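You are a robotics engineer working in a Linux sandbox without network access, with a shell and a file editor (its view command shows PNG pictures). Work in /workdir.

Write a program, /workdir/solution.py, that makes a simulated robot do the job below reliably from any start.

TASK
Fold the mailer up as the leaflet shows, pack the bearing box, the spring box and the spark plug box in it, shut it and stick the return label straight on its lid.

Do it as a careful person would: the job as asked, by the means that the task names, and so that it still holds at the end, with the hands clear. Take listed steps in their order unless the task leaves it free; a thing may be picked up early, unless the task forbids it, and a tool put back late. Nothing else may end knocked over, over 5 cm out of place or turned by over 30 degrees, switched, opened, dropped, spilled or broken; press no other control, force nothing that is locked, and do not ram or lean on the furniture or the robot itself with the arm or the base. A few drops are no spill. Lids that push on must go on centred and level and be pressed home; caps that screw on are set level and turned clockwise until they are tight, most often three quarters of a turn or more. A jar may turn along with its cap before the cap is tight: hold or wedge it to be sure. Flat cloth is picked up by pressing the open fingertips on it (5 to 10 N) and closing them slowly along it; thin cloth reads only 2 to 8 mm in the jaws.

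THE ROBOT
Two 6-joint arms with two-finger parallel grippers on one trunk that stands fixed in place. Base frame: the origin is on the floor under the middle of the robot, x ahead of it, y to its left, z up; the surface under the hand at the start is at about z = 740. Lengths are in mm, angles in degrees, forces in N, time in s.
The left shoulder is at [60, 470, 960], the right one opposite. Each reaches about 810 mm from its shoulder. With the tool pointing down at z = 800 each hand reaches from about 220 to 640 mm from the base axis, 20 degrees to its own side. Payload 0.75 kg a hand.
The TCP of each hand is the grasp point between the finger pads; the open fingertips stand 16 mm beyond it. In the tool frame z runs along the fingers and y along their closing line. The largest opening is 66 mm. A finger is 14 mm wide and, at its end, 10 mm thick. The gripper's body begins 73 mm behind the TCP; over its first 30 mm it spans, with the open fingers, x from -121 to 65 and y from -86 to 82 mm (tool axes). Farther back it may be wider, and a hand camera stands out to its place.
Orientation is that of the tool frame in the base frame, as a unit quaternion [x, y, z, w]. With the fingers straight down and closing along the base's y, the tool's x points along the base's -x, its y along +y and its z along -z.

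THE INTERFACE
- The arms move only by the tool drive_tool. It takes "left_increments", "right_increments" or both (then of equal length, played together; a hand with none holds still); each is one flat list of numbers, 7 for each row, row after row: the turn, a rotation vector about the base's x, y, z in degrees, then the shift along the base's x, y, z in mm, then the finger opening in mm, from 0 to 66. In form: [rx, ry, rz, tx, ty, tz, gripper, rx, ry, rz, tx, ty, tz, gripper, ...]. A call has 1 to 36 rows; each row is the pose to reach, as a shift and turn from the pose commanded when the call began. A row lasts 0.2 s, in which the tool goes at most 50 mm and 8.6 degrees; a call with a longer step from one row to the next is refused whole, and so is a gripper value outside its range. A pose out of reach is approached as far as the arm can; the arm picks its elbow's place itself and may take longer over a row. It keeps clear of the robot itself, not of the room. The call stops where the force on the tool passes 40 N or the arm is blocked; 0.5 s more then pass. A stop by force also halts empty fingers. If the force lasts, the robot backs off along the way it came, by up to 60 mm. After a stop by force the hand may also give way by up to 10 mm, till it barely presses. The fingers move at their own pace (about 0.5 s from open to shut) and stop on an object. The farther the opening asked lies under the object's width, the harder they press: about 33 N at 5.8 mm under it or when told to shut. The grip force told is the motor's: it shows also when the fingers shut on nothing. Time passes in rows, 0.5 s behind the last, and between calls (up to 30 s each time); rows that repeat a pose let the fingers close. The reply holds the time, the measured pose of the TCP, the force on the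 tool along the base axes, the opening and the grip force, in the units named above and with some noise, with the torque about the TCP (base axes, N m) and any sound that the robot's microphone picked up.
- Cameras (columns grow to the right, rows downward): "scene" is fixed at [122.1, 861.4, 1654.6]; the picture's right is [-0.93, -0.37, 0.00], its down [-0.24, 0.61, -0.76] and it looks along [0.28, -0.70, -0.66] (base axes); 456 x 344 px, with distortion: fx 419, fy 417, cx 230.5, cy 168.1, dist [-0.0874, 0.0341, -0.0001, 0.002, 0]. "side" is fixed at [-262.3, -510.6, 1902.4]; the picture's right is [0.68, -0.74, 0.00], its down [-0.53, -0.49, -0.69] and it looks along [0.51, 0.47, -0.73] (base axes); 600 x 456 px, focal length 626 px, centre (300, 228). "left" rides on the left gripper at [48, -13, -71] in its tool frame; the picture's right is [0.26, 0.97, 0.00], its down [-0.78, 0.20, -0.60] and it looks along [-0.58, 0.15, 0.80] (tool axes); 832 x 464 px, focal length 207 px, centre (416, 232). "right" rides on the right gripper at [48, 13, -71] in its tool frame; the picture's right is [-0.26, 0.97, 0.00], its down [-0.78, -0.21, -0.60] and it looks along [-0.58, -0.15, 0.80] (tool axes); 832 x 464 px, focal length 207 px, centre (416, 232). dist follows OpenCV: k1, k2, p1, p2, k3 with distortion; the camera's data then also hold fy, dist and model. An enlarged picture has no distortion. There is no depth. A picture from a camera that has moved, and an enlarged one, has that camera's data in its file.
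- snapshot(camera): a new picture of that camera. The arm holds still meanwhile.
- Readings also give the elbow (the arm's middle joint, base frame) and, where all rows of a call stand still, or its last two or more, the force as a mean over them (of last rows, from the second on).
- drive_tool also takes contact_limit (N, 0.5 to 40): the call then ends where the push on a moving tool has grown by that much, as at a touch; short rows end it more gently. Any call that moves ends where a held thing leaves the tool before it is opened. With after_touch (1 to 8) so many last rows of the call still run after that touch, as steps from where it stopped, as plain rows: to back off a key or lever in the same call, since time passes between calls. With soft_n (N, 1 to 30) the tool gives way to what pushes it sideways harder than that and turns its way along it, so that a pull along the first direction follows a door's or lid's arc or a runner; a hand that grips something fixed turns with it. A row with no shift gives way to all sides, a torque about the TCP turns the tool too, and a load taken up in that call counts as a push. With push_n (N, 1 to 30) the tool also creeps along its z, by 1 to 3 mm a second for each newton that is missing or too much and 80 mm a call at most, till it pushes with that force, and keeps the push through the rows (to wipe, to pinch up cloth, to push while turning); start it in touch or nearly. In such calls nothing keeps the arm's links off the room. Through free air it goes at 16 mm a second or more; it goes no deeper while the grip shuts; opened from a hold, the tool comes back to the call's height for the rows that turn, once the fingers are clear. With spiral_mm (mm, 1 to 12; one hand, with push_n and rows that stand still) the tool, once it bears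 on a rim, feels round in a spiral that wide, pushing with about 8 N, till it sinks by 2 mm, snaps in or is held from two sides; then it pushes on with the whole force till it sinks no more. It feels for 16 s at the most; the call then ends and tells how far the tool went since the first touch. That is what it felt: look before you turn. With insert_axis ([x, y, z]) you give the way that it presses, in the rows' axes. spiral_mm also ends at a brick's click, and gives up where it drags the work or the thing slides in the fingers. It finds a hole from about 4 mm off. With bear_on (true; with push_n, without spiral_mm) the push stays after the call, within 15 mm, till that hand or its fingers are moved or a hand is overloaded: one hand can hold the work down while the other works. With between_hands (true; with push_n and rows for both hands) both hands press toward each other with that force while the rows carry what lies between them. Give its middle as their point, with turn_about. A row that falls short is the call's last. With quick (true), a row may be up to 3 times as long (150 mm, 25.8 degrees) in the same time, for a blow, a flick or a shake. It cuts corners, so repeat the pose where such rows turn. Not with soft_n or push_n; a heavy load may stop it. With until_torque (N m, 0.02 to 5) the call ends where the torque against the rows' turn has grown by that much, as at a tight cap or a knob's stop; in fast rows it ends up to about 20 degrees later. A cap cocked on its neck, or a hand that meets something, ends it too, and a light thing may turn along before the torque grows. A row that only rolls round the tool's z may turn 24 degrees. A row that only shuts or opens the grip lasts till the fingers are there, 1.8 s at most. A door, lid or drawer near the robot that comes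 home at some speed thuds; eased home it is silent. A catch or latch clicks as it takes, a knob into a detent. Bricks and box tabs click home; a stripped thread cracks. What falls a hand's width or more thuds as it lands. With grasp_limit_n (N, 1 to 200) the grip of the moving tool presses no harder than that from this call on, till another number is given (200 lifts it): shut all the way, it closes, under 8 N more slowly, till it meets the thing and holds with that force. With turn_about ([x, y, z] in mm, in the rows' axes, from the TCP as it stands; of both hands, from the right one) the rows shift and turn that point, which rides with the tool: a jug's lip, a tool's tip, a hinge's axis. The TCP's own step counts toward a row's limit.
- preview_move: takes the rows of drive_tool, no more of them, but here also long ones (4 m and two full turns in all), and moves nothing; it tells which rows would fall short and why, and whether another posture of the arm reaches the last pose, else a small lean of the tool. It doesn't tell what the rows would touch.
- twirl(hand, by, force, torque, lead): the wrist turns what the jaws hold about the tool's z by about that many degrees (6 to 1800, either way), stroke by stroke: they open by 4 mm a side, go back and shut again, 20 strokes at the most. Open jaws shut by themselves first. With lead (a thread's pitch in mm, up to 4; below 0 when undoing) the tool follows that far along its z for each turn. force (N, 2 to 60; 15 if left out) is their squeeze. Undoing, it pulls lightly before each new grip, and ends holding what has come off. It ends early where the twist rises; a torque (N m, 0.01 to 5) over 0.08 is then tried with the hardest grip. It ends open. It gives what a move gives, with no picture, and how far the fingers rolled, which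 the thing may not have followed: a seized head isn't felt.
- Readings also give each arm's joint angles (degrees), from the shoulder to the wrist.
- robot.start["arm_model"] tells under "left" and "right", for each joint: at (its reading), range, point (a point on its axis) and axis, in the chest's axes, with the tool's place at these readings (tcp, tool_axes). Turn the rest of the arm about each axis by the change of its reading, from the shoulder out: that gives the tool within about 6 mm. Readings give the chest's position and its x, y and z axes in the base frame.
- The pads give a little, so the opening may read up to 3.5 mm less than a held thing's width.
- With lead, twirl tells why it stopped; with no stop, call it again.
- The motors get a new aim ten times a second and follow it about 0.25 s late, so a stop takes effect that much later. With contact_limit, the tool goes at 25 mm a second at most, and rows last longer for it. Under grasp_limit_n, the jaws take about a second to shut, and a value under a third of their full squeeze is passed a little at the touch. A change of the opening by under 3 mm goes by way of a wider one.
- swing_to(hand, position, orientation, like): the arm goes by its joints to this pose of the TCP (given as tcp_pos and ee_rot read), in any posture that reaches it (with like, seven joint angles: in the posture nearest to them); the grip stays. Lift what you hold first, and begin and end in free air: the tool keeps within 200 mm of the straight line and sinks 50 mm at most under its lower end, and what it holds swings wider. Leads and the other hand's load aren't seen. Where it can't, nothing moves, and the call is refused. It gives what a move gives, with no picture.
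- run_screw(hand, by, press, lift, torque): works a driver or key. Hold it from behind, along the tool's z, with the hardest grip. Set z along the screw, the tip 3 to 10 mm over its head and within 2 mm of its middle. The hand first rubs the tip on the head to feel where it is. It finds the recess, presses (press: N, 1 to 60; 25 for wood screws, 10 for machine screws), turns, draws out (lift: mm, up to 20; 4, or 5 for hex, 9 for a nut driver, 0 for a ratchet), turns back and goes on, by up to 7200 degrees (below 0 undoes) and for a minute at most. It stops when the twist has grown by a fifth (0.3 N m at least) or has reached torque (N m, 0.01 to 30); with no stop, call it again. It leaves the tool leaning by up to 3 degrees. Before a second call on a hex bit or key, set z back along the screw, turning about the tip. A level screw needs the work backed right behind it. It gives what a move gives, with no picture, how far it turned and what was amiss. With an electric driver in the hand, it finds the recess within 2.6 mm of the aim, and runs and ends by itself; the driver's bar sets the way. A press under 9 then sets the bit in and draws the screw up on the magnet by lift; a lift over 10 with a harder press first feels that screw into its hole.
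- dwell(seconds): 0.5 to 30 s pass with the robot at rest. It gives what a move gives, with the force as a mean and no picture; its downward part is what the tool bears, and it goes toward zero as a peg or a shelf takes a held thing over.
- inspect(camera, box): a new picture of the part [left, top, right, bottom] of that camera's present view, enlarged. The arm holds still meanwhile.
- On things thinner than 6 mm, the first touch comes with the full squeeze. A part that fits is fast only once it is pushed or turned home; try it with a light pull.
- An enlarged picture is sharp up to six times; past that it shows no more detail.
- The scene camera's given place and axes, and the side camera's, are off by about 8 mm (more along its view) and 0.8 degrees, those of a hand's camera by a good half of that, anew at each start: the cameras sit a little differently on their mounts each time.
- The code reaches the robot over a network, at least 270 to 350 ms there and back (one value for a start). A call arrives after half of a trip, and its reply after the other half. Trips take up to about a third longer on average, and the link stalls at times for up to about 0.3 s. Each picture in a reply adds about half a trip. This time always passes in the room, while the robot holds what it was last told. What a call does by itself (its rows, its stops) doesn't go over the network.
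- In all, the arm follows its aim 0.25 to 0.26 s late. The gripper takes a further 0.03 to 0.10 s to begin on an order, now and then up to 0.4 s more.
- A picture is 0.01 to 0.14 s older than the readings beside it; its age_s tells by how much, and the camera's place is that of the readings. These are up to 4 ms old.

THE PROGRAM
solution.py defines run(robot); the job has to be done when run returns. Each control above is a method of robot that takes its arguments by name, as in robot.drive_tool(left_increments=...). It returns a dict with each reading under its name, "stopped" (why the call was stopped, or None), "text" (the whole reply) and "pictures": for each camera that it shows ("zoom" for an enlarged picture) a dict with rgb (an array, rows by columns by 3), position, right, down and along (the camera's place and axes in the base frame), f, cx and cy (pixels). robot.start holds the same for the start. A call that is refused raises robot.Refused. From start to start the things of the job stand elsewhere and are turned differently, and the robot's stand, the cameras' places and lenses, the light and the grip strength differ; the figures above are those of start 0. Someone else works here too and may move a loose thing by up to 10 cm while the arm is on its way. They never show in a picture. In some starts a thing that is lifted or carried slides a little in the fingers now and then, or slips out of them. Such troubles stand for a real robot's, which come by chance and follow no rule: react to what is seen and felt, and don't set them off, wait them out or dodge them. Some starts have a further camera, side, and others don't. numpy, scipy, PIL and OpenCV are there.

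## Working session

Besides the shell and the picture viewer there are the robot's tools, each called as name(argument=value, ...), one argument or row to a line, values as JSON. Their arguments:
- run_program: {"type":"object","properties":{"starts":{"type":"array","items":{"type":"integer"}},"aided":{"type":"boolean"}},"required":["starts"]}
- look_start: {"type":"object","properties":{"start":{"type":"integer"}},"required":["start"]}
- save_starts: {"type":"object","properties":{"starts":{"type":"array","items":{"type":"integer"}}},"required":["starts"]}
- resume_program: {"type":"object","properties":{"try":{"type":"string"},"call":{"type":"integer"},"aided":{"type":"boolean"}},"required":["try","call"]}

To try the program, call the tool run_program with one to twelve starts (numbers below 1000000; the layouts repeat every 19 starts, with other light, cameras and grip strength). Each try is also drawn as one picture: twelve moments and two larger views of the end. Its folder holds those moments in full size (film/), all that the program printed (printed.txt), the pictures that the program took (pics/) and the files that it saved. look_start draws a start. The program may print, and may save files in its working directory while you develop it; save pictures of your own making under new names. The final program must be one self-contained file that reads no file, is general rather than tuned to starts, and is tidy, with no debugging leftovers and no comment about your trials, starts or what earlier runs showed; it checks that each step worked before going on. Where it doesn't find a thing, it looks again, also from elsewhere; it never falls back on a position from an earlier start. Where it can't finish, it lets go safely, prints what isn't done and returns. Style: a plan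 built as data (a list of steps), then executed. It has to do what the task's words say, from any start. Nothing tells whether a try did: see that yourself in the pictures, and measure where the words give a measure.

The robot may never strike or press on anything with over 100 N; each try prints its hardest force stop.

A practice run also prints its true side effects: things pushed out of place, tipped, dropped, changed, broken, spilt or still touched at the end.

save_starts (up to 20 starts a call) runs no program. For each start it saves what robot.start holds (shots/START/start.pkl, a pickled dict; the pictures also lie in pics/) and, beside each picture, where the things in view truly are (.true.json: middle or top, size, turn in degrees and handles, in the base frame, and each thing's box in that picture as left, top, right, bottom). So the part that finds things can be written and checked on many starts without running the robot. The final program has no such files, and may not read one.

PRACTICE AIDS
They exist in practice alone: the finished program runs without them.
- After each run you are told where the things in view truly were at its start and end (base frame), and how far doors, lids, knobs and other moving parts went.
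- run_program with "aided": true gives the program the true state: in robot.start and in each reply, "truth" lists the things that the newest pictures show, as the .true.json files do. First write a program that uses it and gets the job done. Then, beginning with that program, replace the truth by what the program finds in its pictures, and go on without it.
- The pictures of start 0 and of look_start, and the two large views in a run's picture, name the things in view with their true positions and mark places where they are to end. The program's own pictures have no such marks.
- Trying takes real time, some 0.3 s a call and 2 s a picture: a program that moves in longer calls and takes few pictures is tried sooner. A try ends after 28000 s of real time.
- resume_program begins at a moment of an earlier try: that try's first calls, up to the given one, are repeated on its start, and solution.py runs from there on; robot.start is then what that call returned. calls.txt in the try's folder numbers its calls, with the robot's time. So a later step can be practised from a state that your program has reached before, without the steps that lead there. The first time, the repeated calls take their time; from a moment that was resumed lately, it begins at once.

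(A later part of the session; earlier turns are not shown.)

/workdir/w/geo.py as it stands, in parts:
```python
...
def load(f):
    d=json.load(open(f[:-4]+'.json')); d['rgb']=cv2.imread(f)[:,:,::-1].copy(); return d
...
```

run_program(
  starts=[0,1,2,5],
  aided=true,
)

```text
start 0: the program ran to its end; ended at 717 s after 227 calls; force stops 2, the hardest at 40 N; side effects: return box front is still touched; picture: runs/063_start0/film.png
truly, at the start (base frame, mm): mailer middle [374.0, -22.0, 741.0], turned -84.0 degrees; bearing box middle [595.0, 392.0, 749.0], turned -48.0 degrees; mailer inside top [378.0, -21.0, 743.0], turned -84.0 degrees; spring box middle [424.0, 280.0, 749.0], turned 48.0 degrees; spark plug box middle [605.0, 232.0, 751.0], turned 101.0 degrees; return label middle [554.0, -312.0, 815.0], turned -120.0 degrees; mailer front wall middle [287.0, -30.0, 741.0], turned to 0.0 degrees (shut 90.0, open 0.0); mailer right outer wall middle [388.0, -156.0, 741.0], turned to -0.0 degrees (shut 90.0, open 0.0); mailer right front ear middle [300.0, -155.0, 741.0], turned to -0.0 degrees (shut 90.0, open 0.0); mailer right wall top middle [391.0, -191.0, 741.0], turned to 0.0 degrees (shut 90.0, open 0.0); mailer back wall middle [462.0, -13.0, 741.0], turned to -0.0 degrees (shut 90.0, open 0.0); mailer right back ear middle [473.0, -138.0, 741.0], turned to 0.0 degrees (shut 90.0, open 0.0); mailer right inner wall middle [394.0, -225.0, 741.0], turned to 0.0 degrees (shut 90.0, open 0.0); mailer left front ear middle [276.0, 94.0, 741.0], turned to -0.0 degrees (shut 90.0, open 0.0); mailer left outer wall middle [361.0, 113.0, 741.0], turned to -0.0 degrees (shut 90.0, open 0.0); mailer left back ear middle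 [448.0, 111.0, 741.0], turned to 0.0 degrees (shut 90.0, open 0.0)
truly, at the end (base frame, mm): mailer middle [381.0, 23.0, 742.0], turned -89.0 degrees; bearing box middle [595.0, 392.0, 749.0], turned -48.0 degrees; mailer inside top [385.0, 23.0, 743.0], turned -89.0 degrees; spring box middle [428.0, 361.0, 749.0], turned 1.0 degrees; spark plug box middle [355.0, 434.0, 751.0], turned 45.0 degrees; return label middle [554.0, -312.0, 815.0], turned -120.0 degrees; mailer front wall middle [325.0, 22.0, 773.0], turned to 90.3 degrees (shut 90.0, open 0.0); mailer left front ear middle [318.0, 147.0, 772.0], turned to -8.3 degrees (shut 90.0, open 0.0); mailer left outer wall middle [378.0, 158.0, 742.0], turned to 0.5 degrees (shut 90.0, open 0.0); mailer back wall middle [447.0, 25.0, 772.0], turned to 73.3 degrees (shut 90.0, open 0.0); mailer left wall top middle [377.0, 193.0, 742.0], turned to -0.2 degrees (shut 90.0, open 0.0); mailer left back ear middle [449.0, 149.0, 769.0], turned to -12.7 degrees (shut 90.0, open 0.0); mailer right front ear middle [351.0, -84.0, 772.0], turned to 73.8 degrees (shut 90.0, open 0.0); mailer lid middle [471.0, 25.0, 855.0], turned to 0.5 degrees (shut 90.0, open 0.0); mailer left lid wing middle [468.0, 140.0, 855.0], turned to 1.1 degrees (shut 90.0, open 0.0); mailer left inner wall middle [376.0, 227.0, 742.0], turned to 0.1 degrees (shut 90.0, open 0.0)
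truly, parts that move: mailer front wall turns from 90 (shut) to 0 (open) degrees: 0 at the start, 0 to 145.6 on the way, 90.3 at the end; mailer right outer wall turns from 90 (shut) to 0 (open) degrees: -0 at the start, -0 to 0.5 on the way, 0.1 at the end; mailer right front ear turns from 90 (shut) to 0 (open) degrees: -0 at the start, -20.9 to 153.2 on the way, 73.8 at the end; mailer right wall top turns from 90 (shut) to 0 (open) degrees: 0 at the start, -0.2 to 0 on the way, -0.2 at the end; mailer back wall turns from 90 (shut) to 0 (open) degrees: -0 at the start, -0 to 148 on the way, 73.3 at the end; mailer right back ear turns from 90 (shut) to 0 (open) degrees: 0 at the start, -27.8 to 158.3 on the way, 94.9 at the end; mailer right inner wall turns from 90 (shut) to 0 (open) degrees: 0 at the start, 0 to 0.2 on the way, 0.1 at the end; mailer left front ear turns from 90 (shut) to 0 (open) degrees: -0 at the start, -20.9 to 0.1 on the way, -8.3 at the end
lay the blank square: stopped in row 21 (right hand): the force on the tool passed its limit at 40 N (the readings are from after the stop); the commanded pose is now the measured one
3 lay the blank square tries 2
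lay the tray square: stopped in row 15 (left hand): the force on the tool passed its limit at 40 N (the readings are from after the stop); the commanded pose is now the measured one
11 lay the tray square tries 2
FAILED 13 fold the right back ear in it does not stay | front=90 back=73 lfe=-8 lbe=-13 rfe=74 rbe=-13

start 1: the program ran to its end; ended at 674 s after 214 calls; force stops 0; side effects: return box front is still touched; picture: runs/063_start1/film.png
truly, at the start (base frame, mm): mailer middle [310.0, 23.0, 741.0], turned -80.0 degrees; bearing box middle [428.0, 274.0, 749.0], turned -46.0 degrees; mailer inside top [314.0, 24.0, 743.0], turned -80.0 degrees; spring box middle [553.0, 358.0, 749.0], turned 2.0 degrees; spark plug box middle [565.0, 244.0, 751.0], turned 173.0 degrees; return label middle [598.0, -316.0, 815.0], turned -78.0 degrees; mailer right outer wall middle [332.0, -110.0, 741.0], turned to -0.0 degrees (shut 90.0, open 0.0); mailer right wall top middle [338.0, -145.0, 741.0], turned to 0.0 degrees (shut 90.0, open 0.0); mailer right back ear middle [416.0, -86.0, 741.0], turned to 0.0 degrees (shut 90.0, open 0.0); mailer left back ear middle [375.0, 160.0, 741.0], turned to 0.0 degrees (shut 90.0, open 0.0); mailer right inner wall middle [344.0, -178.0, 741.0], turned to 0.0 degrees (shut 90.0, open 0.0); mailer right front ear middle [245.0, -115.0, 741.0], turned to -0.0 degrees (shut 90.0, open 0.0); mailer left lid wing middle [463.0, 165.0, 741.0], turned to 0.0 degrees (shut 90.0, open 0.0); mailer left inner wall middle [276.0, 224.0, 741.0], turned to 0.0 degrees (shut 90.0, open 0.0); mailer left wall top middle [282.0, 190.0, 741.0], turned to 0.0 degrees (shut 90.0, open 0.0); mailer left outer wall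 middle [288.0, 156.0, 741.0], turned to -0.0 degrees (shut 90.0, open 0.0)
truly, at the end (base frame, mm): mailer middle [371.0, 22.0, 742.0], turned -91.0 degrees; bearing box middle [419.0, 362.0, 749.0], turned -90.0 degrees; mailer inside top [375.0, 22.0, 743.0], turned -91.0 degrees; spring box middle [553.0, 358.0, 749.0], turned 2.0 degrees; spark plug box middle [545.0, 462.0, 751.0], turned -180.0 degrees; return label middle [598.0, -316.0, 815.0], turned -78.0 degrees; mailer front wall middle [315.0, 23.0, 773.0], turned to 90.7 degrees (shut 90.0, open 0.0); mailer left front ear middle [313.0, 147.0, 772.0], turned to -8.8 degrees (shut 90.0, open 0.0); mailer left outer wall middle [373.0, 157.0, 742.0], turned to 0.4 degrees (shut 90.0, open 0.0); mailer back wall middle [437.0, 21.0, 772.0], turned to 72.3 degrees (shut 90.0, open 0.0); mailer left wall top middle [373.0, 192.0, 742.0], turned to -0.2 degrees (shut 90.0, open 0.0); mailer left back ear middle [443.0, 145.0, 769.0], turned to -11.2 degrees (shut 90.0, open 0.0); mailer right front ear middle [338.0, -79.0, 771.0], turned to 86.8 degrees (shut 90.0, open 0.0); mailer lid middle [463.0, 20.0, 854.0], turned to 0.4 degrees (shut 90.0, open 0.0); mailer left lid wing middle [464.0, 136.0, 855.0], turned to 1.1 degrees (shut 90.0, open 0.0); mailer left inner wall middle [374.0, 226.0, 742.0], turned to 0.1 degrees (shut 90.0, open 0.0)
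truly, parts that move: mailer right outer wall turns from 90 (shut) to 0 (open) degrees: -0 at the start, -0.1 to 0.4 on the way, 0 at the end; mailer right wall top turns from 90 (shut) to 0 (open) degrees: 0 at the start, -0.2 to 0 on the way, -0.1 at the end; mailer right back ear turns from 90 (shut) to 0 (open) degrees: 0 at the start, -25.8 to 157.4 on the way, 94.3 at the end; mailer left back ear turns from 90 (shut) to 0 (open) degrees: 0 at the start, -25.8 to 0.1 on the way, -11.2 at the end; mailer right inner wall turns from 90 (shut) to 0 (open) degrees: 0 at the start, 0 to 0.2 on the way, 0.1 at the end; mailer right front ear turns from 90 (shut) to 0 (open) degrees: -0 at the start, -22.3 to 151.7 on the way, 86.8 at the end; mailer left lid wing turns from 90 (shut) to 0 (open) degrees: 0 at the start, 0 to 4.8 on the way, 1.1 at the end; mailer left inner wall turns from 90 (shut) to 0 (open) degrees: 0 at the start, 0 to 0.3 on the way, 0.1 at the end
FAILED 13 fold the right back ear in it does not stay | front=91 back=72 lfe=-9 lbe=-11 rfe=87 rbe=-11

start 2: the program ran to its end; ended at 735 s after 235 calls; force stops 1, the hardest at 40 N; side effects: return box front is still touched; picture: runs/063_start2/film.png
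truly, at the start (base frame, mm): mailer middle [342.0, -66.0, 741.0], turned -107.0 degrees; bearing box middle [541.0, 364.0, 749.0], turned -149.0 degrees; mailer inside top [346.0, -67.0, 743.0], turned -107.0 degrees; spring box middle [575.0, 189.0, 749.0], turned -44.0 degrees; spark plug box middle [460.0, 235.0, 751.0], turned 104.0 degrees; return label middle [635.0, -400.0, 815.0], turned -129.0 degrees; mailer right outer wall middle [303.0, -195.0, 741.0], turned to -0.0 degrees (shut 90.0, open 0.0); mailer back wall middle [426.0, -91.0, 741.0], turned to -0.0 degrees (shut 90.0, open 0.0); mailer right back ear middle [389.0, -210.0, 741.0], turned to 0.0 degrees (shut 90.0, open 0.0); mailer front wall middle [258.0, -41.0, 741.0], turned to 0.0 degrees (shut 90.0, open 0.0); mailer right wall top middle [293.0, -229.0, 741.0], turned to 0.0 degrees (shut 90.0, open 0.0); mailer right front ear middle [223.0, -161.0, 741.0], turned to -0.0 degrees (shut 90.0, open 0.0); mailer left front ear middle [294.0, 79.0, 741.0], turned to -0.0 degrees (shut 90.0, open 0.0); mailer left inner wall middle [400.0, 130.0, 741.0], turned to 0.0 degrees (shut 90.0, open 0.0); mailer left wall top middle [390.0, 97.0, 741.0], turned to 0.0 degrees (shut 90.0, open 0.0); mailer right inner wall middle [284.0, -261.0, 741.0], turned to 0.0 degrees (shut 90.0, open 0.0)
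truly, at the end (base frame, mm): mailer middle [374.0, 28.0, 742.0], turned -89.0 degrees; bearing box middle [541.0, 364.0, 749.0], turned -149.0 degrees; mailer inside top [378.0, 28.0, 743.0], turned -89.0 degrees; spring box middle [416.0, 387.0, 749.0], turned -90.0 degrees; spark plug box middle [541.0, 464.0, 752.0], turned -180.0 degrees; return label middle [635.0, -400.0, 815.0], turned -129.0 degrees; mailer front wall middle [317.0, 27.0, 773.0], turned to 89.8 degrees (shut 90.0, open 0.0); mailer left front ear middle [310.0, 151.0, 772.0], turned to -10.4 degrees (shut 90.0, open 0.0); mailer left outer wall middle [371.0, 163.0, 742.0], turned to 0.6 degrees (shut 90.0, open 0.0); mailer back wall middle [439.0, 29.0, 772.0], turned to 73.3 degrees (shut 90.0, open 0.0); mailer left wall top middle [370.0, 198.0, 742.0], turned to -0.1 degrees (shut 90.0, open 0.0); mailer left back ear middle [442.0, 154.0, 769.0], turned to -13.0 degrees (shut 90.0, open 0.0); mailer right front ear middle [343.0, -79.0, 772.0], turned to 74.0 degrees (shut 90.0, open 0.0); mailer lid middle [463.0, 30.0, 855.0], turned to 0.7 degrees (shut 90.0, open 0.0); mailer left lid wing middle [461.0, 145.0, 855.0], turned to 1.1 degrees (shut 90.0, open 0.0); mailer left inner wall middle [370.0, 232.0, 743.0], turned to 0.1 degrees (shut 90.0, open 0.0)
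truly, parts that move: mailer right outer wall turns from 90 (shut) to 0 (open) degrees: -0 at the start, -0 to 0.3 on the way, 0.2 at the end; mailer back wall turns from 90 (shut) to 0 (open) degrees: -0 at the start, -0 to 148.2 on the way, 73.3 at the end; mailer right back ear turns from 90 (shut) to 0 (open) degrees: 0 at the start, -27.9 to 158.4 on the way, 95 at the end; mailer front wall turns from 90 (shut) to 0 (open) degrees: 0 at the start, 0 to 147 on the way, 89.8 at the end; mailer right wall top turns from 90 (shut) to 0 (open) degrees: 0 at the start, -0.5 to 0 on the way, -0.1 at the end; mailer right front ear turns from 90 (shut) to 0 (open) degrees: -0 at the start, -25 to 153 on the way, 74 at the end; mailer left front ear turns from 90 (shut) to 0 (open) degrees: -0 at the start, -25 to -0 on the way, -10.4 at the end; mailer left inner wall turns from 90 (shut) to 0 (open) degrees: 0 at the start, 0 to 0.3 on the way, 0.1 at the end
move the spark plug box out of the way: the spark plug box is not between the jaws
2 move the spark plug box out of the way tries 2
lay the tray square: stopped in row 18 (left hand): the force on the tool passed its limit at 40 N (the readings are from after the stop); the commanded pose is now the measured one
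11 lay the tray square tries 2
FAILED 13 fold the right back ear in it does not stay | front=90 back=73 lfe=-10 lbe=-13 rfe=74 rbe=-13

start 5: the program ran to its end; ended at 800 s after 235 calls; force stops 0; side effects: return box front is still touched; picture: runs/063_start5/film.png
truly, at the start (base frame, mm): mailer middle [465.0, 20.0, 741.0], turned 106.0 degrees; bearing box middle [551.0, 372.0, 749.0], turned -24.0 degrees; mailer inside top [461.0, 19.0, 743.0], turned 106.0 degrees; spring box middle [332.0, 302.0, 749.0], turned 6.0 degrees; spark plug box middle [670.0, 286.0, 751.0], turned -102.0 degrees; return label middle [440.0, -383.0, 815.0], turned -73.0 degrees; mailer right inner wall middle [410.0, 216.0, 741.0], turned to 0.0 degrees (shut 90.0, open 0.0); mailer right wall top middle [419.0, 183.0, 741.0], turned to 0.0 degrees (shut 90.0, open 0.0); mailer right outer wall middle [428.0, 150.0, 741.0], turned to -0.0 degrees (shut 90.0, open 0.0); mailer right front ear middle [515.0, 163.0, 741.0], turned to -0.0 degrees (shut 90.0, open 0.0); mailer lid middle [297.0, -27.0, 741.0], turned to -0.0 degrees (shut 90.0, open 0.0); mailer right back ear middle [348.0, 117.0, 741.0], turned to 0.0 degrees (shut 90.0, open 0.0); mailer tuck flap middle [217.0, -50.0, 741.0], turned to -0.0 degrees (shut 90.0, open 0.0); mailer left lid wing middle [328.0, -138.0, 741.0], turned to 0.0 degrees (shut 90.0, open 0.0); mailer back wall middle [380.0, -4.0, 741.0], turned to -0.0 degrees (shut 90.0, open 0.0); mailer right lid wing middle [265.0, 84.0, 741.0], turned to 0.0 degrees (shut 90.0, open 0.0)
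truly, at the end (base frame, mm): mailer middle [372.0, 17.0, 742.0], turned -92.0 degrees; bearing box middle [551.0, 372.0, 749.0], turned -24.0 degrees; mailer inside top [376.0, 17.0, 743.0], turned -92.0 degrees; spring box middle [405.0, 382.0, 749.0], turned 0.0 degrees; spark plug box middle [555.0, 451.0, 751.0], turned 179.0 degrees; return label middle [440.0, -383.0, 815.0], turned -73.0 degrees; mailer front wall middle [316.0, 19.0, 773.0], turned to 90.1 degrees (shut 90.0, open 0.0); mailer left front ear middle [316.0, 143.0, 772.0], turned to -8.3 degrees (shut 90.0, open 0.0); mailer left outer wall middle [377.0, 152.0, 742.0], turned to 0.6 degrees (shut 90.0, open 0.0); mailer back wall middle [438.0, 15.0, 772.0], turned to 72.4 degrees (shut 90.0, open 0.0); mailer left wall top middle [378.0, 187.0, 742.0], turned to -0.1 degrees (shut 90.0, open 0.0); mailer left back ear middle [446.0, 139.0, 769.0], turned to -10.2 degrees (shut 90.0, open 0.0); mailer right front ear middle [338.0, -83.0, 772.0], turned to 88.8 degrees (shut 90.0, open 0.0); mailer lid middle [464.0, 14.0, 854.0], turned to 0.3 degrees (shut 90.0, open 0.0); mailer left lid wing middle [467.0, 129.0, 855.0], turned to 1.1 degrees (shut 90.0, open 0.0); mailer left inner wall middle [379.0, 221.0, 742.0], turned to 0.1 degrees (shut 90.0, open 0.0)
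truly, parts that move: mailer right inner wall turns from 90 (shut) to 0 (open) degrees: 0 at the start, 0 to 0.3 on the way, 0.1 at the end; mailer right wall top turns from 90 (shut) to 0 (open) degrees: 0 at the start, -0.3 to 0 on the way, -0.1 at the end; mailer right outer wall turns from 90 (shut) to 0 (open) degrees: -0 at the start, -0.1 to 0.8 on the way, 0.1 at the end; mailer right front ear turns from 90 (shut) to 0 (open) degrees: -0 at the start, -21 to 153.1 on the way, 88.8 at the end; mailer lid turns from 90 (shut) to 0 (open) degrees: -0 at the start, -1.4 to 11.5 on the way, 0.3 at the end; mailer right back ear turns from 90 (shut) to 0 (open) degrees: 0 at the start, -24.1 to 159.3 on the way, 95.5 at the end; mailer tuck flap turns from 90 (shut) to 0 (open) degrees: -0 at the start, -0.1 to 0.2 on the way, -0.1 at the end; mailer left lid wing turns from 90 (shut) to 0 (open) degrees: 0 at the start, -0.1 to 5.7 on the way, 1.1 at the end
FAILED 13 fold the right back ear in it does not stay | front=90 back=72 lfe=-8 lbe=-10 rfe=89 rbe=-10
```

```bash
cd /workdir; cut -c1-220 runs/063_start0/log.txt | head -150
```

```text
    box [18, 19] bearing box [586.1 393.2  43.5] 0.27 [-9.  1.] 1 z [740.0, 759.0] tilt 0
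    box [18, 19] spring box [415.7 280.4  49.2] 0.61 [-8.  0.] 1 z [740.0, 758.0] tilt 0
    box [18, 19] spark plug box [597.1 233.3  99.8] 0.4 [-8.  1.] -1 z [740.0, 762.0] tilt 0
survey [-6.4  1.   0.2] {'left': array([ 0.7,  0.1, -0.1, -1.1,  2.7, -0. ,  0.1, -0.2,  0. ,  5.1, -2.2, -3.6,  0.2]), 'right': array([ 0.1, -0.3,  0.4,  0.2,  0.7, -1.2,  0.1, -0.2, -0.1, -0.4, -2.4,  3.6,  0.4])} [700
== 0 t87 move the bearing box out of the way
        t96 l[-219,-31,244] e[0,1,-1] g66 r[208,-75,246] e[0,2,1] g66
    look[20, 21] [367.7 -20.9 -84.1]  
== 1 t97 move the spring box out of the way
        t103 l[-1,0,106] e[-1,0,0] g66
    box [22] spring box [415.5 279.9  47.3] 1.0 [-8. -0.] -1 z [740.0, 758.0] tilt 0
        t108 l[0,0,5] e[0,0,-1] g45
        t110 l[0,0,95] e[0,0,-1] g45
        t116 l[-1,2,7] e[-1,2,0] g45
        t119 l[1,2,105] e[1,2,-1] g66
    box [23] spring box [419.7 361.6  -0.1] 0.98 [-8.  1.] -1 z [740.0, 758.0] tilt 0
== 2 t120 move the spark plug box out of the way
        t126 l[-219,-32,245] e[1,0,0] g66 r[206,-74,250] e[0,0,0] g66
    look[24, 25] [367.7 -20.9 -84.1]  
        t134 l[50,1,98] e[0,1,2] g66
    box [26] spark plug box [597.2 232.8 100.7] 1.0 [-8.  1.] 0 z [740.0, 762.0] tilt 0
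        t140 l[-1,1,10] e[-1,1,0] g23
        t141 l[37,0,90] e[2,0,0] g23
        t148 l[-1,-1,11] e[-1,-1,0] g23
        t151 l[51,1,96] e[1,1,0] g66
    box [27] spark plug box [345.7 434.1  45.4] 1.0 [-9.  0.] 0 z [740.0, 762.0] tilt 0
== 3 t152 lay the blank square
        t157 l[-219,-31,246] e[0,2,1] g66 r[208,-77,243] e[0,0,-2] g66
    look[28, 29] [367.7 -20.9 -84.1]  
      t169 stopped in row 21 (right hand): the force on the tool passed its limit at 40 N (the readings are from after the stop); the commanded pose is now the measured one
        t172 l[308,218,747] e[0,0,0] r[411,-178,749] e[0,0,0]
        t175 l[309,252,828] e[1,0,-1] g12
        t178 r[412,-212,830] e[1,0,-2] g13
        t183 l[-219,-31,246] e[1,1,1] g66 r[207,-76,245] e[-1,1,0] g66
    look[30, 31] [365.1   9.7 -78. ]  
        t198 l[278,244,835] e[1,0,-2] r[433,-132,836] e[2,0,0]
        t202 l[-220,25,245] e[0,0,0] g66 r[182,-127,246] e[0,1,1] g66
    look[32, 33] [361.7  44.4 -70.9]  
== 4 t203 lift the lid end
        t215 r[-1,-6,6] e[-1,0,1]
        t217 l[-221,19,245] e[0,1,0] g66
    look[34] [361.8  44.4 -70.9]  
        t226 l[-111,229,1] e[0,1,0]
        t232 l[-111,232,101] e[0,1,1] r[0,-6,6] e[0,1,2]
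        t238 l[-221,20,245] e[1,1,0] g66
    look[35] [361.3  42.8 -70. ] back=5 
== 5 t239 raise the back wall
        t246 l[-109,240,4] e[-1,1,1]
        t250 l[-104,133,134] e[1,2,0] r[-1,-5,6] e[0,1,2]
        t265 l[-106,224,110] e[1,0,1] r[-1,-5,6] e[0,0,2]
        t270 l[-219,22,245] e[2,1,0] g66
    look[36] [361.2  42.8 -70. ] back=28 
== 6 t272 turn the blank
        t276 r[189,-25,142] e[-1,0,2]
        t283 l[-220,20,244] e[1,-1,-1] g66 r[182,-124,245] e[-1,1,0] g66
    look[37, 38] [361.1  43.  -70.1] back=28 
== 7 t285 lift the front edge
        t300 l[15,15,5] e[0,0,0]
        t301 r[183,-125,244] e[0,0,-1] g66
    look[39] [361.3  43.1 -70.1] back=28 
        t309 r[88,-135,3] e[0,-2,1]
        t316 r[89,-142,68] e[1,-1,0] l[15,14,5] e[0,0,1]
        t319 r[182,-126,245] e[-1,-1,0] g66
    look[40] [361.1  43.1 -70. ] front=8 back=28 
== 8 t321 raise the front wall
        t327 r[88,-145,3] e[0,-2,0]
        t332 r[88,-55,56] e[2,2,0] l[15,15,5] e[0,0,0]
        t336 r[87,-131,79] e[0,0,0] l[15,15,5] e[0,0,0]
        t340 r[182,-124,244] e[-1,1,-1] g66
    look[41] [361.4  42.7 -70. ] front=54 back=28 
== 9 t341 fold the back wall up
        t346 l[-189,-24,139] e[1,1,-1]
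        t356 l[-219,21,245] e[2,-1,0] g66 r[184,-125,245] e[0,0,0] g66
    look[42, 43] [362.3  42.  -69.9] front=54 back=28 
        t368 r[213,0,4] e[-1,0,0]
        t370 l[-219,22,246] e[2,0,1] g66
    look[44] [362.4  42.1 -69.8] front=53 back=28 
        t378 l[-105,220,63] e[1,0,1]
        t386 l[-70,16,40] e[0,-2,2] r[213,0,5] e[-1,0,0]
        t406 l[-203,100,168] e[1,-1,0]
        t409 l[-221,23,245] e[0,0,0] g66
    look[45] [356.7  39.5 -68. ] front=53 back=88 rbe=-13 
== 10 t410 fold the front wall up
        t417 l[48,-121,41] e[1,-1,-1]
        t423 l[47,-18,31] e[2,0,7] r[213,-1,4] e[-1,0,0]
        t443 l[48,-95,101] e[0,1,3] r[213,-1,5] e[-1,0,0]
        t447 l[-220,29,245] e[0,-1,0] g66
    look[46] [367.7  43.4 -71.4] front=87 back=87 rfe=-8 rbe=-13 
== 11 t449 lay the tray square
        t452 r[192,-28,138] e[2,-3,-2]
        t460 l[-221,17,247] e[1,0,2] g66 r[184,-120,245] e[-2,1,0] g66
    look[47, 48] [367.7  43.8 -71.2] front=87 back=87 lfe=-8 lbe=-13 rfe=-8 rbe=-13 
      t470 stopped in row 15 (left hand): the force on the tool passed its limit at 40 N (the readings are from after the stop); the commanded pose is now the measured one
        t472 l[317,235,748] e[0,0,0] r[418,-159,750] e[0,0,0]
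        t475 l[317,270,831] e[0,1,0] g12
        t478 r[418,-191,831] e[0,1,-1] g12
        t482 l[-220,17,245] e[1,0,0] g66 r[186,-121,245] e[0,1,0] g66
    look[49, 50] [369.1  39.3 -74. ] front=87 back=87 lfe=-8 lbe=-13 rfe=-8 rbe=-13 
        t498 l[387,218,834] e[0,-1,-3] r[355,-186,836] e[1,0,0]
        t501 l[-213,-61,244] e[0,0,-1] g66 r[215,-49,244] e[-1,0,-1] g66
    look[51, 52] [374.2  23.6 -88.7] front=87 back=87 lfe=-8 lbe=-13 rfe=-8 rbe=-13 
== 12 t503 fold the right front ear in
        t516 l[-42,-57,44] e[0,-1,-1] g3
        t517 r[213,-61,245] e[-1,-1,0] g66
    look[53] [373.6  23.  -88.7] front=90 back=83 lfe=-8 lbe=-13 rfe=-8 rbe=-13 
        t530 r[69,-28,17] e[3,1,-2]
        t549 r[186,-17,88] e[0,1,0]
        t553 r[213,-60,244] e[0,0,-1] g66
    look[54] [373.4  23.  -89. ] front=90 back=83 lfe=-8 lbe=-13 rfe=91 rbe=-13 
== 13 t554 fold the right back ear in
        t568 r[74,37,22] e[1,1,0]
        t588 r[187,28,94] e[0,-1,2]
        t593 r[214,-59,245] e[0,0,0] g66
    look[55] [373.7  23.4 -88.8] front=90 back=75 lfe=-8 lbe=-13 rfe=74 rbe=-13 
        t608 r[74,41,24] e[1,1,0]
        t628 r[187,32,96] e[-1,-1,0]
        t633 r[213,-59,246] e[-1,1,1] g66
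    look[56] [373.8  23.9 -88.8] front=90 back=74 lfe=-8 lbe=-13 rfe=74 rbe=-13 
        t648 r[74,42,24] e[1,1,0]
        t668 r[185,32,97] e[-2,-1,1]
        t674 r[214,-58,245] e[0,1,0] g66
    look[57] [374.1  24.1 -88.7] front=90 back=73 lfe=-8 lbe=-13 rfe=74 rbe=-13 
        t689 r[74,42,25] e[2,1,0]
        t708 r[187,32,98] e[0,-1,1]
        t714 r[213,-60,245] e[0,0,0] g66
    look[58] [374.7  24.1 -88.4] front=90 back=73 lfe=-8 lbe=-13 rfe=74 rbe=-13 
FAILED it does not stay
```

```bash
cd /workdir; cat > w/vv.py <<'E'
import sys,pickle,cv2,numpy as np
# vv.py out cols scale run n n n ... (run:n allowed)
out,cols,sc,run=sys.argv[1],int(sys.argv[2]),float(sys.argv[3]),sys.argv[4]
ims=[]
for a in sys.argv[5:]:
    r,n=a.split(':') if ':' in a else (run,a)
    d=pickle.load(open(f'/workdir/runs/{r}/v/{int(n):03d}.pkl','rb')); im=cv2.imdecode(d['pic']['png'],1)
    im=cv2.resize(im,(832,464)) if im.shape[1]!=832 else im
    im=cv2.resize(im,None,fx=sc,fy=sc,interpolation=cv2.INTER_AREA if sc<1 else cv2.INTER_CUBIC)
    cv2.putText(im,f"{r[4:]} {n} {d['hand']} s{d['step']}",(5,16),0,0.5,(0,255,255),1); ims.append(im)
while len(ims)%cols: ims.append(ims[0]*0)
cv2.imwrite(out,np.vstack([np.hstack(ims[i:i+cols]) for i in range(0,len(ims),cols)]))
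E
python3 w/vv.py /tmp/a.png 2 1 063_start0 34 41 46 52 54 55
```

```text
(no output)
```

View /tmp/a.png

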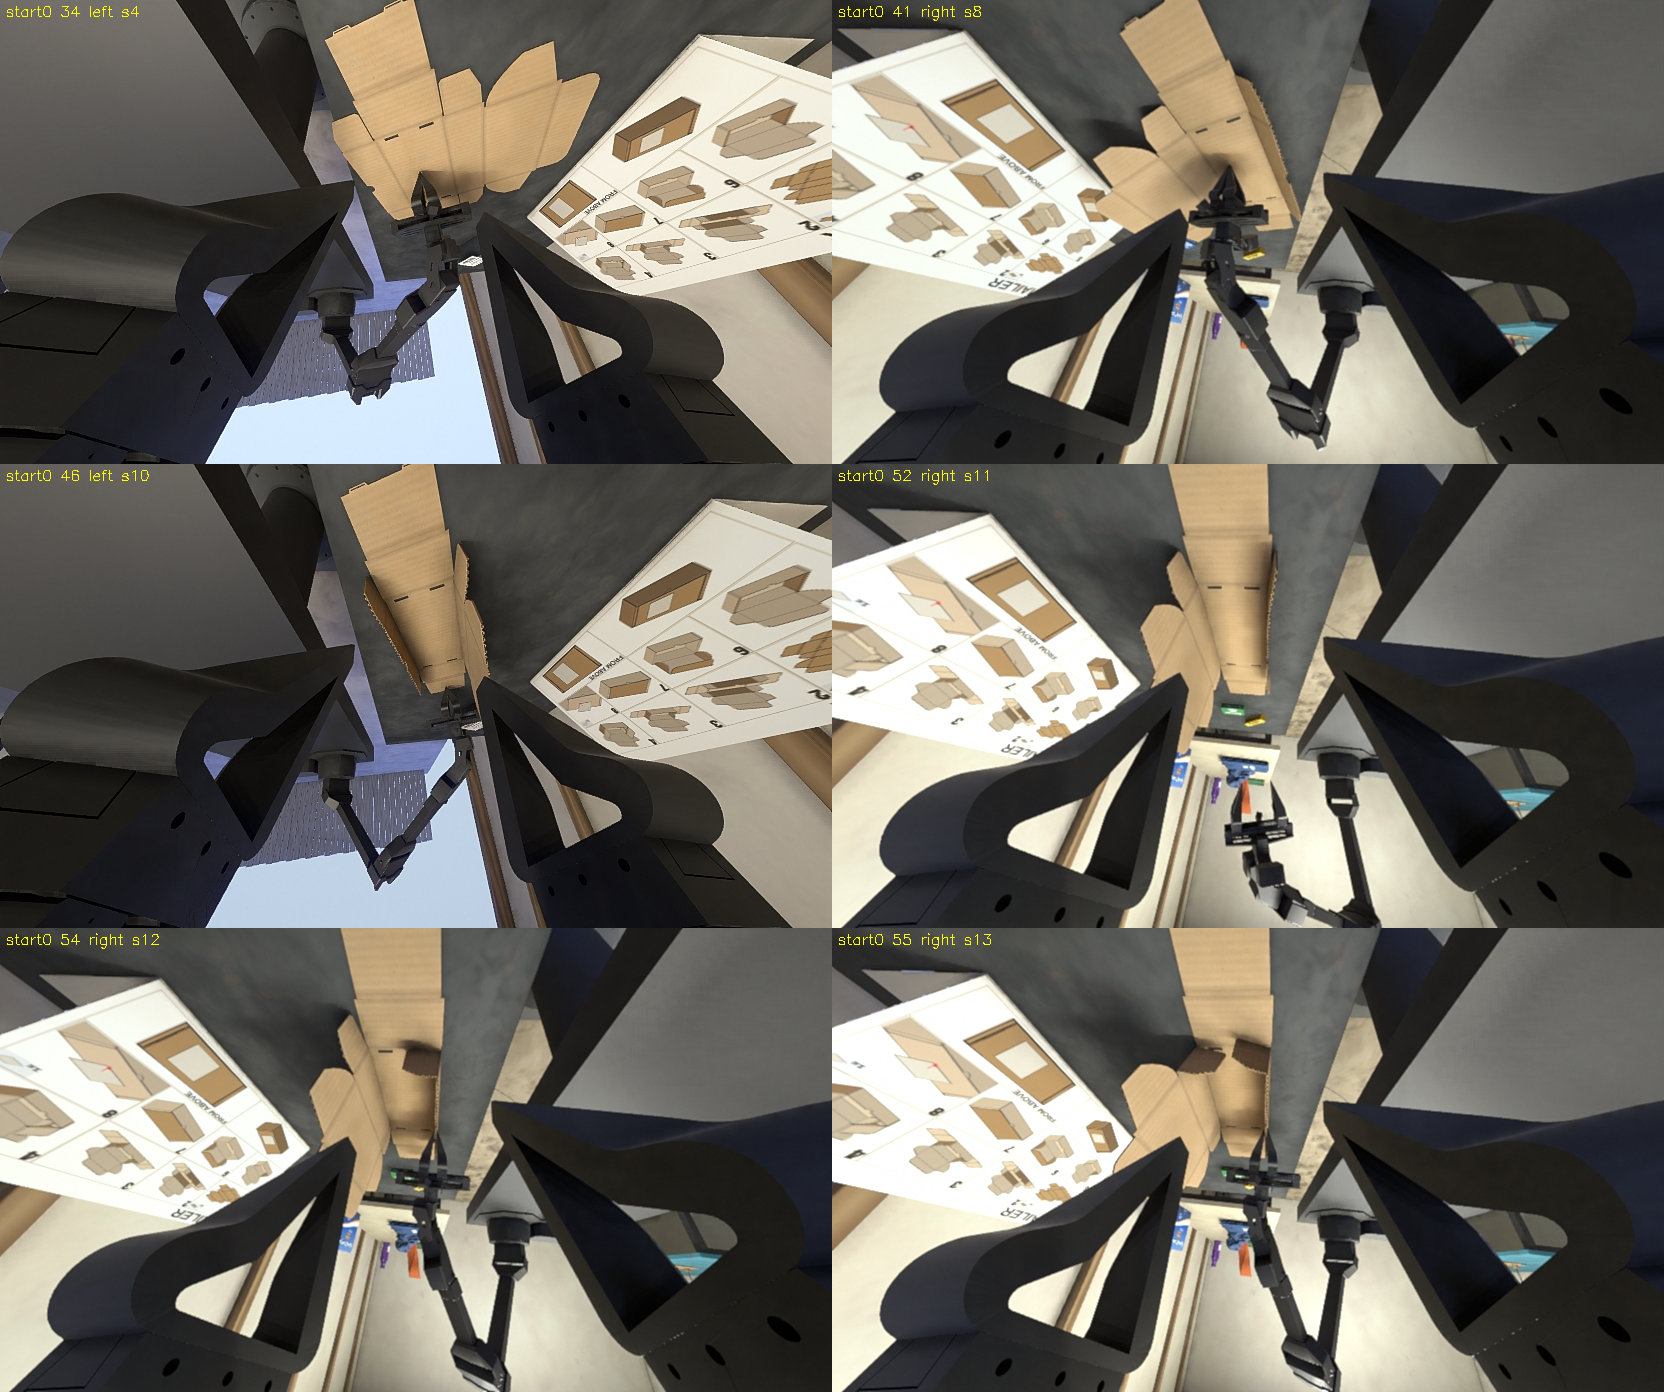

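```bash
cd /workdir; python3 - <<'E'
import pickle
for n in (34,46,52,54,55,59,60):
    try: d=pickle.load(open(f'runs/063_start0/v/{n:03d}.pkl','rb'))
    except Exception as e: print(n,e); continue
    print(n,d['hand'],len(d['truth']),[k.replace('mailer ','') for k in d['truth']])
print(d['truth'].get('mailer'), d['truth'].get('mailer lid'))
E
for k in 1 2 5; do echo start $k; grep -v '^        t' runs/063_start$k/log.txt | cut -c1-170 | sed -n '4,200p' | grep -v '^== ' | head -60; done
```

```text
34 left 16 ['mailer', 'bearing box', 'inside', 'spring box', 'spark plug box', 'return label', 'front wall', 'back wall', 'right outer wall', 'left outer wall', 'right front ear', 'left front ear', 'right back ear', 'left back ear', 'right wall top', 'left wall top']
46 left 16 ['mailer', 'bearing box', 'inside', 'spring box', 'spark plug box', 'return label', 'right inner wall', 'right wall top', 'right outer wall', 'right front ear', 'right back ear', 'right lid wing', 'left lid wing', 'front wall', 'back wall', 'label feeder']
52 right 16 ['mailer', 'bearing box', 'inside', 'spring box', 'spark plug box', 'return label', 'left lid wing', 'right lid wing', 'left front ear', 'right front ear', 'tuck flap', 'left inner wall', 'right inner wall', 'left wall top', 'right wall top', 'left back ear']
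54 right 16 ['mailer', 'bearing box', 'inside', 'spring box', 'spark plug box', 'return label', 'front wall', 'left front ear', 'left outer wall', 'back wall', 'left wall top', 'left back ear', 'lid', 'left lid wing', 'right front ear', 'left inner wall']
55 right 16 ['mailer', 'bearing box', 'inside', 'spring box', 'spark plug box', 'return label', 'front wall', 'left front ear', 'left outer wall', 'back wall', 'left wall top', 'left back ear', 'right front ear', 'lid', 'left lid wing', 'left inner wall']
59 side 16 ['mailer', 'bearing box', 'inside', 'spring box', 'spark plug box', 'return label', 'front wall', 'left front ear', 'left outer wall', 'back wall', 'left wall top', 'left back ear', 'right front ear', 'lid', 'left lid wing', 'left inner wall']
60 scene 16 ['mailer', 'bearing box', 'inside', 'spring box', 'spark plug box', 'return label', 'front wall', 'left front ear', 'left outer wall', 'back wall', 'left wall top', 'left back ear', 'right front ear', 'lid', 'left lid wing', 'left inner wall']
{'name': 'mailer', 'centre': [381.0, 23.0, 742.0], 'size': [206.0, 113.0, 3.0], 'yaw': -89.0, 'tilt': 0, 'foot_top_z': [740.0, 743.0]} {'name': 'mailer lid', 'centre': [471.0, 25.0, 855.0], 'moves': 'turns', 'axis': [0.02, -1.0, 0.0], 'pivot': [455.0, 25.0, 802.0], 'now': 0.5, 'shut_open': [90.0, 0.0]}
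start 1
survey [ 0.4  0.7 -0. ] {'left': array([ 0. ,  0. , -0.3, -0.2,  0.4, -4.2,  0. ,  0.1, -0.4, -0.1,  2.6, -5.9,  0.2]), 'right': array([-1.3, -0.4,  0.6,  3.6, -0.6,  4.1
    look[20, 21] [310.4  23.5 -80.5]  
    box [22] bearing box [427.3 273.   44.4] 1.0 [-1. -1.] 0 z [740.0, 759.0] tilt 0
    box [23] bearing box [418.8 361.8  -0. ] 1.0 [-0. -0.] 0 z [740.0, 759.0] tilt 0
    look[24, 25] [310.4  23.5 -80.5]  
    box [26] spark plug box [565.7 242.7 172.7] 1.0 [ 1. -1.] 0 z [740.0, 762.0] tilt 0
    box [27] spark plug box [546.7 460.9  -0.2] 1.0 [ 2. -1.] 0 z [740.0, 762.0] tilt 0
    look[28, 29] [310.4  23.5 -80.5]  
    look[30, 31] [351.4  47.8 -71.4]  
    look[32] [351.6  47.7 -71.5]  
    look[33] [350.9  46.4 -70.2] back=5 
    look[34] [350.7  46.5 -70.1] back=29 
    look[35, 36] [350.9  46.7 -70.2] back=29 
    look[37] [351.   46.6 -70.2] back=29 
    look[38] [351.   46.6 -70.2] front=7 back=29 
    look[39] [351.   46.6 -69.9] front=53 back=29 
    look[40, 41] [351.2  46.2 -69.9] front=53 back=29 
    look[42] [351.4  46.4 -70. ] front=53 back=29 
    look[43] [343.9  42.4 -67.5] front=52 back=87 rbe=-12 
    look[44] [350.9  45.4 -69.5] front=87 back=87 rfe=-9 rbe=-11 
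    look[45, 46] [351.2  45.6 -69.4] front=87 back=87 lfe=-9 lbe=-11 rfe=-9 rbe=-11 
    look[47, 48] [373.4  24.7 -88. ] front=87 back=87 lfe=-9 lbe=-11 rfe=-9 rbe=-11 
    look[49, 50] [372.1  21.9 -90.9] front=87 back=87 lfe=-9 lbe=-11 rfe=-9 rbe=-11 
    look[51] [370.6  21.7 -91.2] front=90 back=82 lfe=-9 lbe=-11 rfe=-9 rbe=-11 
    look[52] [370.3  21.7 -91.4] front=90 back=82 lfe=-9 lbe=-11 rfe=91 rbe=-11 
    look[53] [370.4  21.9 -91.3] front=91 back=74 lfe=-9 lbe=-11 rfe=87 rbe=-11 
    look[54] [370.6  22.4 -91.2] front=91 back=73 lfe=-9 lbe=-11 rfe=87 rbe=-11 
    look[55] [371.   22.7 -91. ] front=91 back=72 lfe=-9 lbe=-11 rfe=87 rbe=-11 
    look[56] [371.4  22.6 -90.9] front=91 back=72 lfe=-9 lbe=-11 rfe=87 rbe=-11 
FAILED it does not stay
start 2
survey [ 2.3 -2.   0. ] {'left': array([ 0. , -0.3,  0.3, -0.8, -1.4,  3.6, -0.4,  0.1,  0.4,  2.3, -2.6,  1.1,  0.3]), 'right': array([ 0.9,  0.2,  0. , -3.2, -0.8,  0.1
    look[20, 21] [ 344.1  -67.8 -106.5]  
    box [22] spring box [578.5 185.3 135.5] 1.0 [ 3. -4.] -1 z [740.0, 758.0] tilt 0
    box [23] spring box [419.3 385.1  89.2] 1.0 [ 3. -2.] -1 z [740.0, 758.0] tilt 0
    look[24, 25] [ 344.1  -67.8 -106.5]  
    box [26] spark plug box [463.2 231.7 103.7] 1.0 [ 3. -3.] 0 z [740.0, 762.0] tilt 0
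    look[27, 28] [ 344.1  -67.8 -106.5]  
    box [29] spark plug box [512.  275.7  94.1] 0.98 [ 4. -3.] 0 z [740.0, 764.0] tilt 90
    box [30] spark plug box [512.  275.2  94.4] 1.0 [ 4. -4.] 0 z [740.0, 764.0] tilt 90
    box [31] spark plug box [545.2 462.5   0.1] 1.0 [ 4. -2.] 0 z [740.0, 764.0] tilt 90
    look[32, 33] [ 344.1  -67.8 -106.5]  
    look[34, 35] [375.3  47.2 -72.2]  
    look[36, 37] [358.   49.4 -69.8]  
    look[38] [358.2  49.4 -69.8]  
    look[39] [358.2  48.6 -69.1] back=5 
    look[40] [357.9  48.8 -69. ] back=28 
    look[41, 42] [358.   49.3 -69.1] back=28 
    look[43] [358.4  49.  -69.2] back=28 
    look[44] [358.4  48.9 -69.1] front=9 back=28 
    look[45] [358.3  48.9 -68.9] front=53 back=28 
    look[46, 47] [358.6  48.7 -68.9] front=53 back=28 
    look[48] [358.6  48.7 -68.9] front=53 back=28 
    look[49] [353.2  45.  -66.3] front=53 back=88 rbe=-13 
    look[50] [362.3  49.4 -69.1] front=88 back=88 rfe=-11 rbe=-13 
    look[51, 52] [362.2  49.3 -69. ] front=88 back=88 lfe=-11 lbe=-13 rfe=-11 rbe=-13 
      t490 stopped in row 18 (left hand): the force on the tool passed its limit at 40 N (the readings are from after the stop); the commanded pose is now the measured on
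    look[53, 54] [363.3  41.  -74.9] front=88 back=88 lfe=-11 lbe=-13 rfe=-11 rbe=-13 
    look[55, 56] [375.5  24.  -89. ] front=88 back=88 lfe=-11 lbe=-13 rfe=-11 rbe=-13 
    look[57] [375.8  24.1 -89.2] front=90 back=84 lfe=-11 lbe=-13 rfe=-11 rbe=-13 
    look[58] [375.3  24.7 -89.4] front=89 back=84 lfe=-10 lbe=-13 rfe=92 rbe=-13 
    look[59] [375.2  25.  -89.3] front=90 back=77 lfe=-10 lbe=-13 rfe=74 rbe=-13 
    look[60] [375.7  25.8 -89. ] front=90 back=74 lfe=-10 lbe=-13 rfe=74 rbe=-13 
    look[61] [375.9  26.1 -89. ] front=90 back=73 lfe=-10 lbe=-13 rfe=74 rbe=-13 
    look[62] [375.9  26.1 -88.9] front=90 back=73 lfe=-10 lbe=-13 rfe=74 rbe=-13 
FAILED it does not stay
start 5
survey [-4.3  5.5  0.6] {'left': array([-0.2,  0.5, -0.6,  2.2,  3. ,  5.6, -0.3, -0.5,  0.6,  0.9, -4.6,  1.4,  0.3]), 'right': array([ 0.1, -0.3,  0.2,  1.8, -0.5,  0.2
    look[20, 21] [460.5  25.3 106.3]  
    box [22] spring box [325.3 305.6   6.1] 1.0 [-7.  4.] 0 z [740.0, 758.0] tilt 0
    box [23] spring box [396.8 385.9   0.1] 1.0 [-8.  4.] 0 z [740.0, 758.0] tilt 0
    look[24, 25] [460.5  25.3 106.3]  
    box [26] spark plug box [662.2 292.8  78.9] 1.0 [-8.  7.] 1 z [740.0, 762.0] tilt 0
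    box [27] spark plug box [546.6 457.   -0.7] 0.83 [-8.  6.] 0 z [740.0, 762.0] tilt 0
    look[28, 29] [460.5  25.3 106.3]  
    look[30, 31] [464.1 -23.6  64.5]  
    look[32, 33] [418.7 -24.3   9.6]  
    look[34, 35] [375.4  15.9 -43.1]  
    look[36, 37] [361.7  50.7 -69.1]  
    look[38] [361.8  50.7 -69.1]  
    look[39] [360.7  48.8 -68.4] back=6 
    look[40] [360.6  48.3 -68.4] back=28 
    look[41, 42] [360.5  49.  -68.4] back=28 
    look[43] [360.6  49.3 -68.4] back=28 
    look[44] [360.3  49.3 -68.3] front=9 back=28 
    look[45] [360.1  50.3 -67.8] front=52 back=28 
    look[46, 47] [360.4  49.7 -67.9] front=52 back=28 
    look[48] [360.5  49.5 -67.9] front=52 back=28 
    look[49] [354.6  46.7 -65.4] front=52 back=87 rbe=-10 
    look[50] [361.5  49.6 -67.4] front=87 back=86 rfe=-8 rbe=-10 
    look[51, 52] [361.4  50.3 -67.4] front=87 back=86 lfe=-8 lbe=-10 rfe=-8 rbe=-10 
    look[53, 54] [372.7  24.5 -87.7] front=87 back=86 lfe=-8 lbe=-10 rfe=-8 rbe=-10 
    look[55, 56] [369.5  21.3 -90.9] front=87 back=86 lfe=-8 lbe=-10 rfe=-8 rbe=-10 
    look[57] [367.4  20.9 -91.5] front=90 back=81 lfe=-8 lbe=-10 rfe=-8 rbe=-10 
    look[58] [366.8  21.6 -91.8] front=90 back=81 lfe=-8 lbe=-10 rfe=92 rbe=-10 
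    look[59] [367.4  21.7 -91.5] front=90 back=75 lfe=-8 lbe=-10 rfe=89 rbe=-10 
    look[60] [367.7  21.7 -91.4] front=90 back=73 lfe=-8 lbe=-10 rfe=89 rbe=-10 
    look[61] [367.8  22.3 -91.4] front=90 back=73 lfe=-8 lbe=-10 rfe=89 rbe=-10 
    look[62] [367.9  22.7 -91.4] front=90 back=72 lfe=-8 lbe=-10 rfe=89 rbe=-10 
FAILED it does not stay
```

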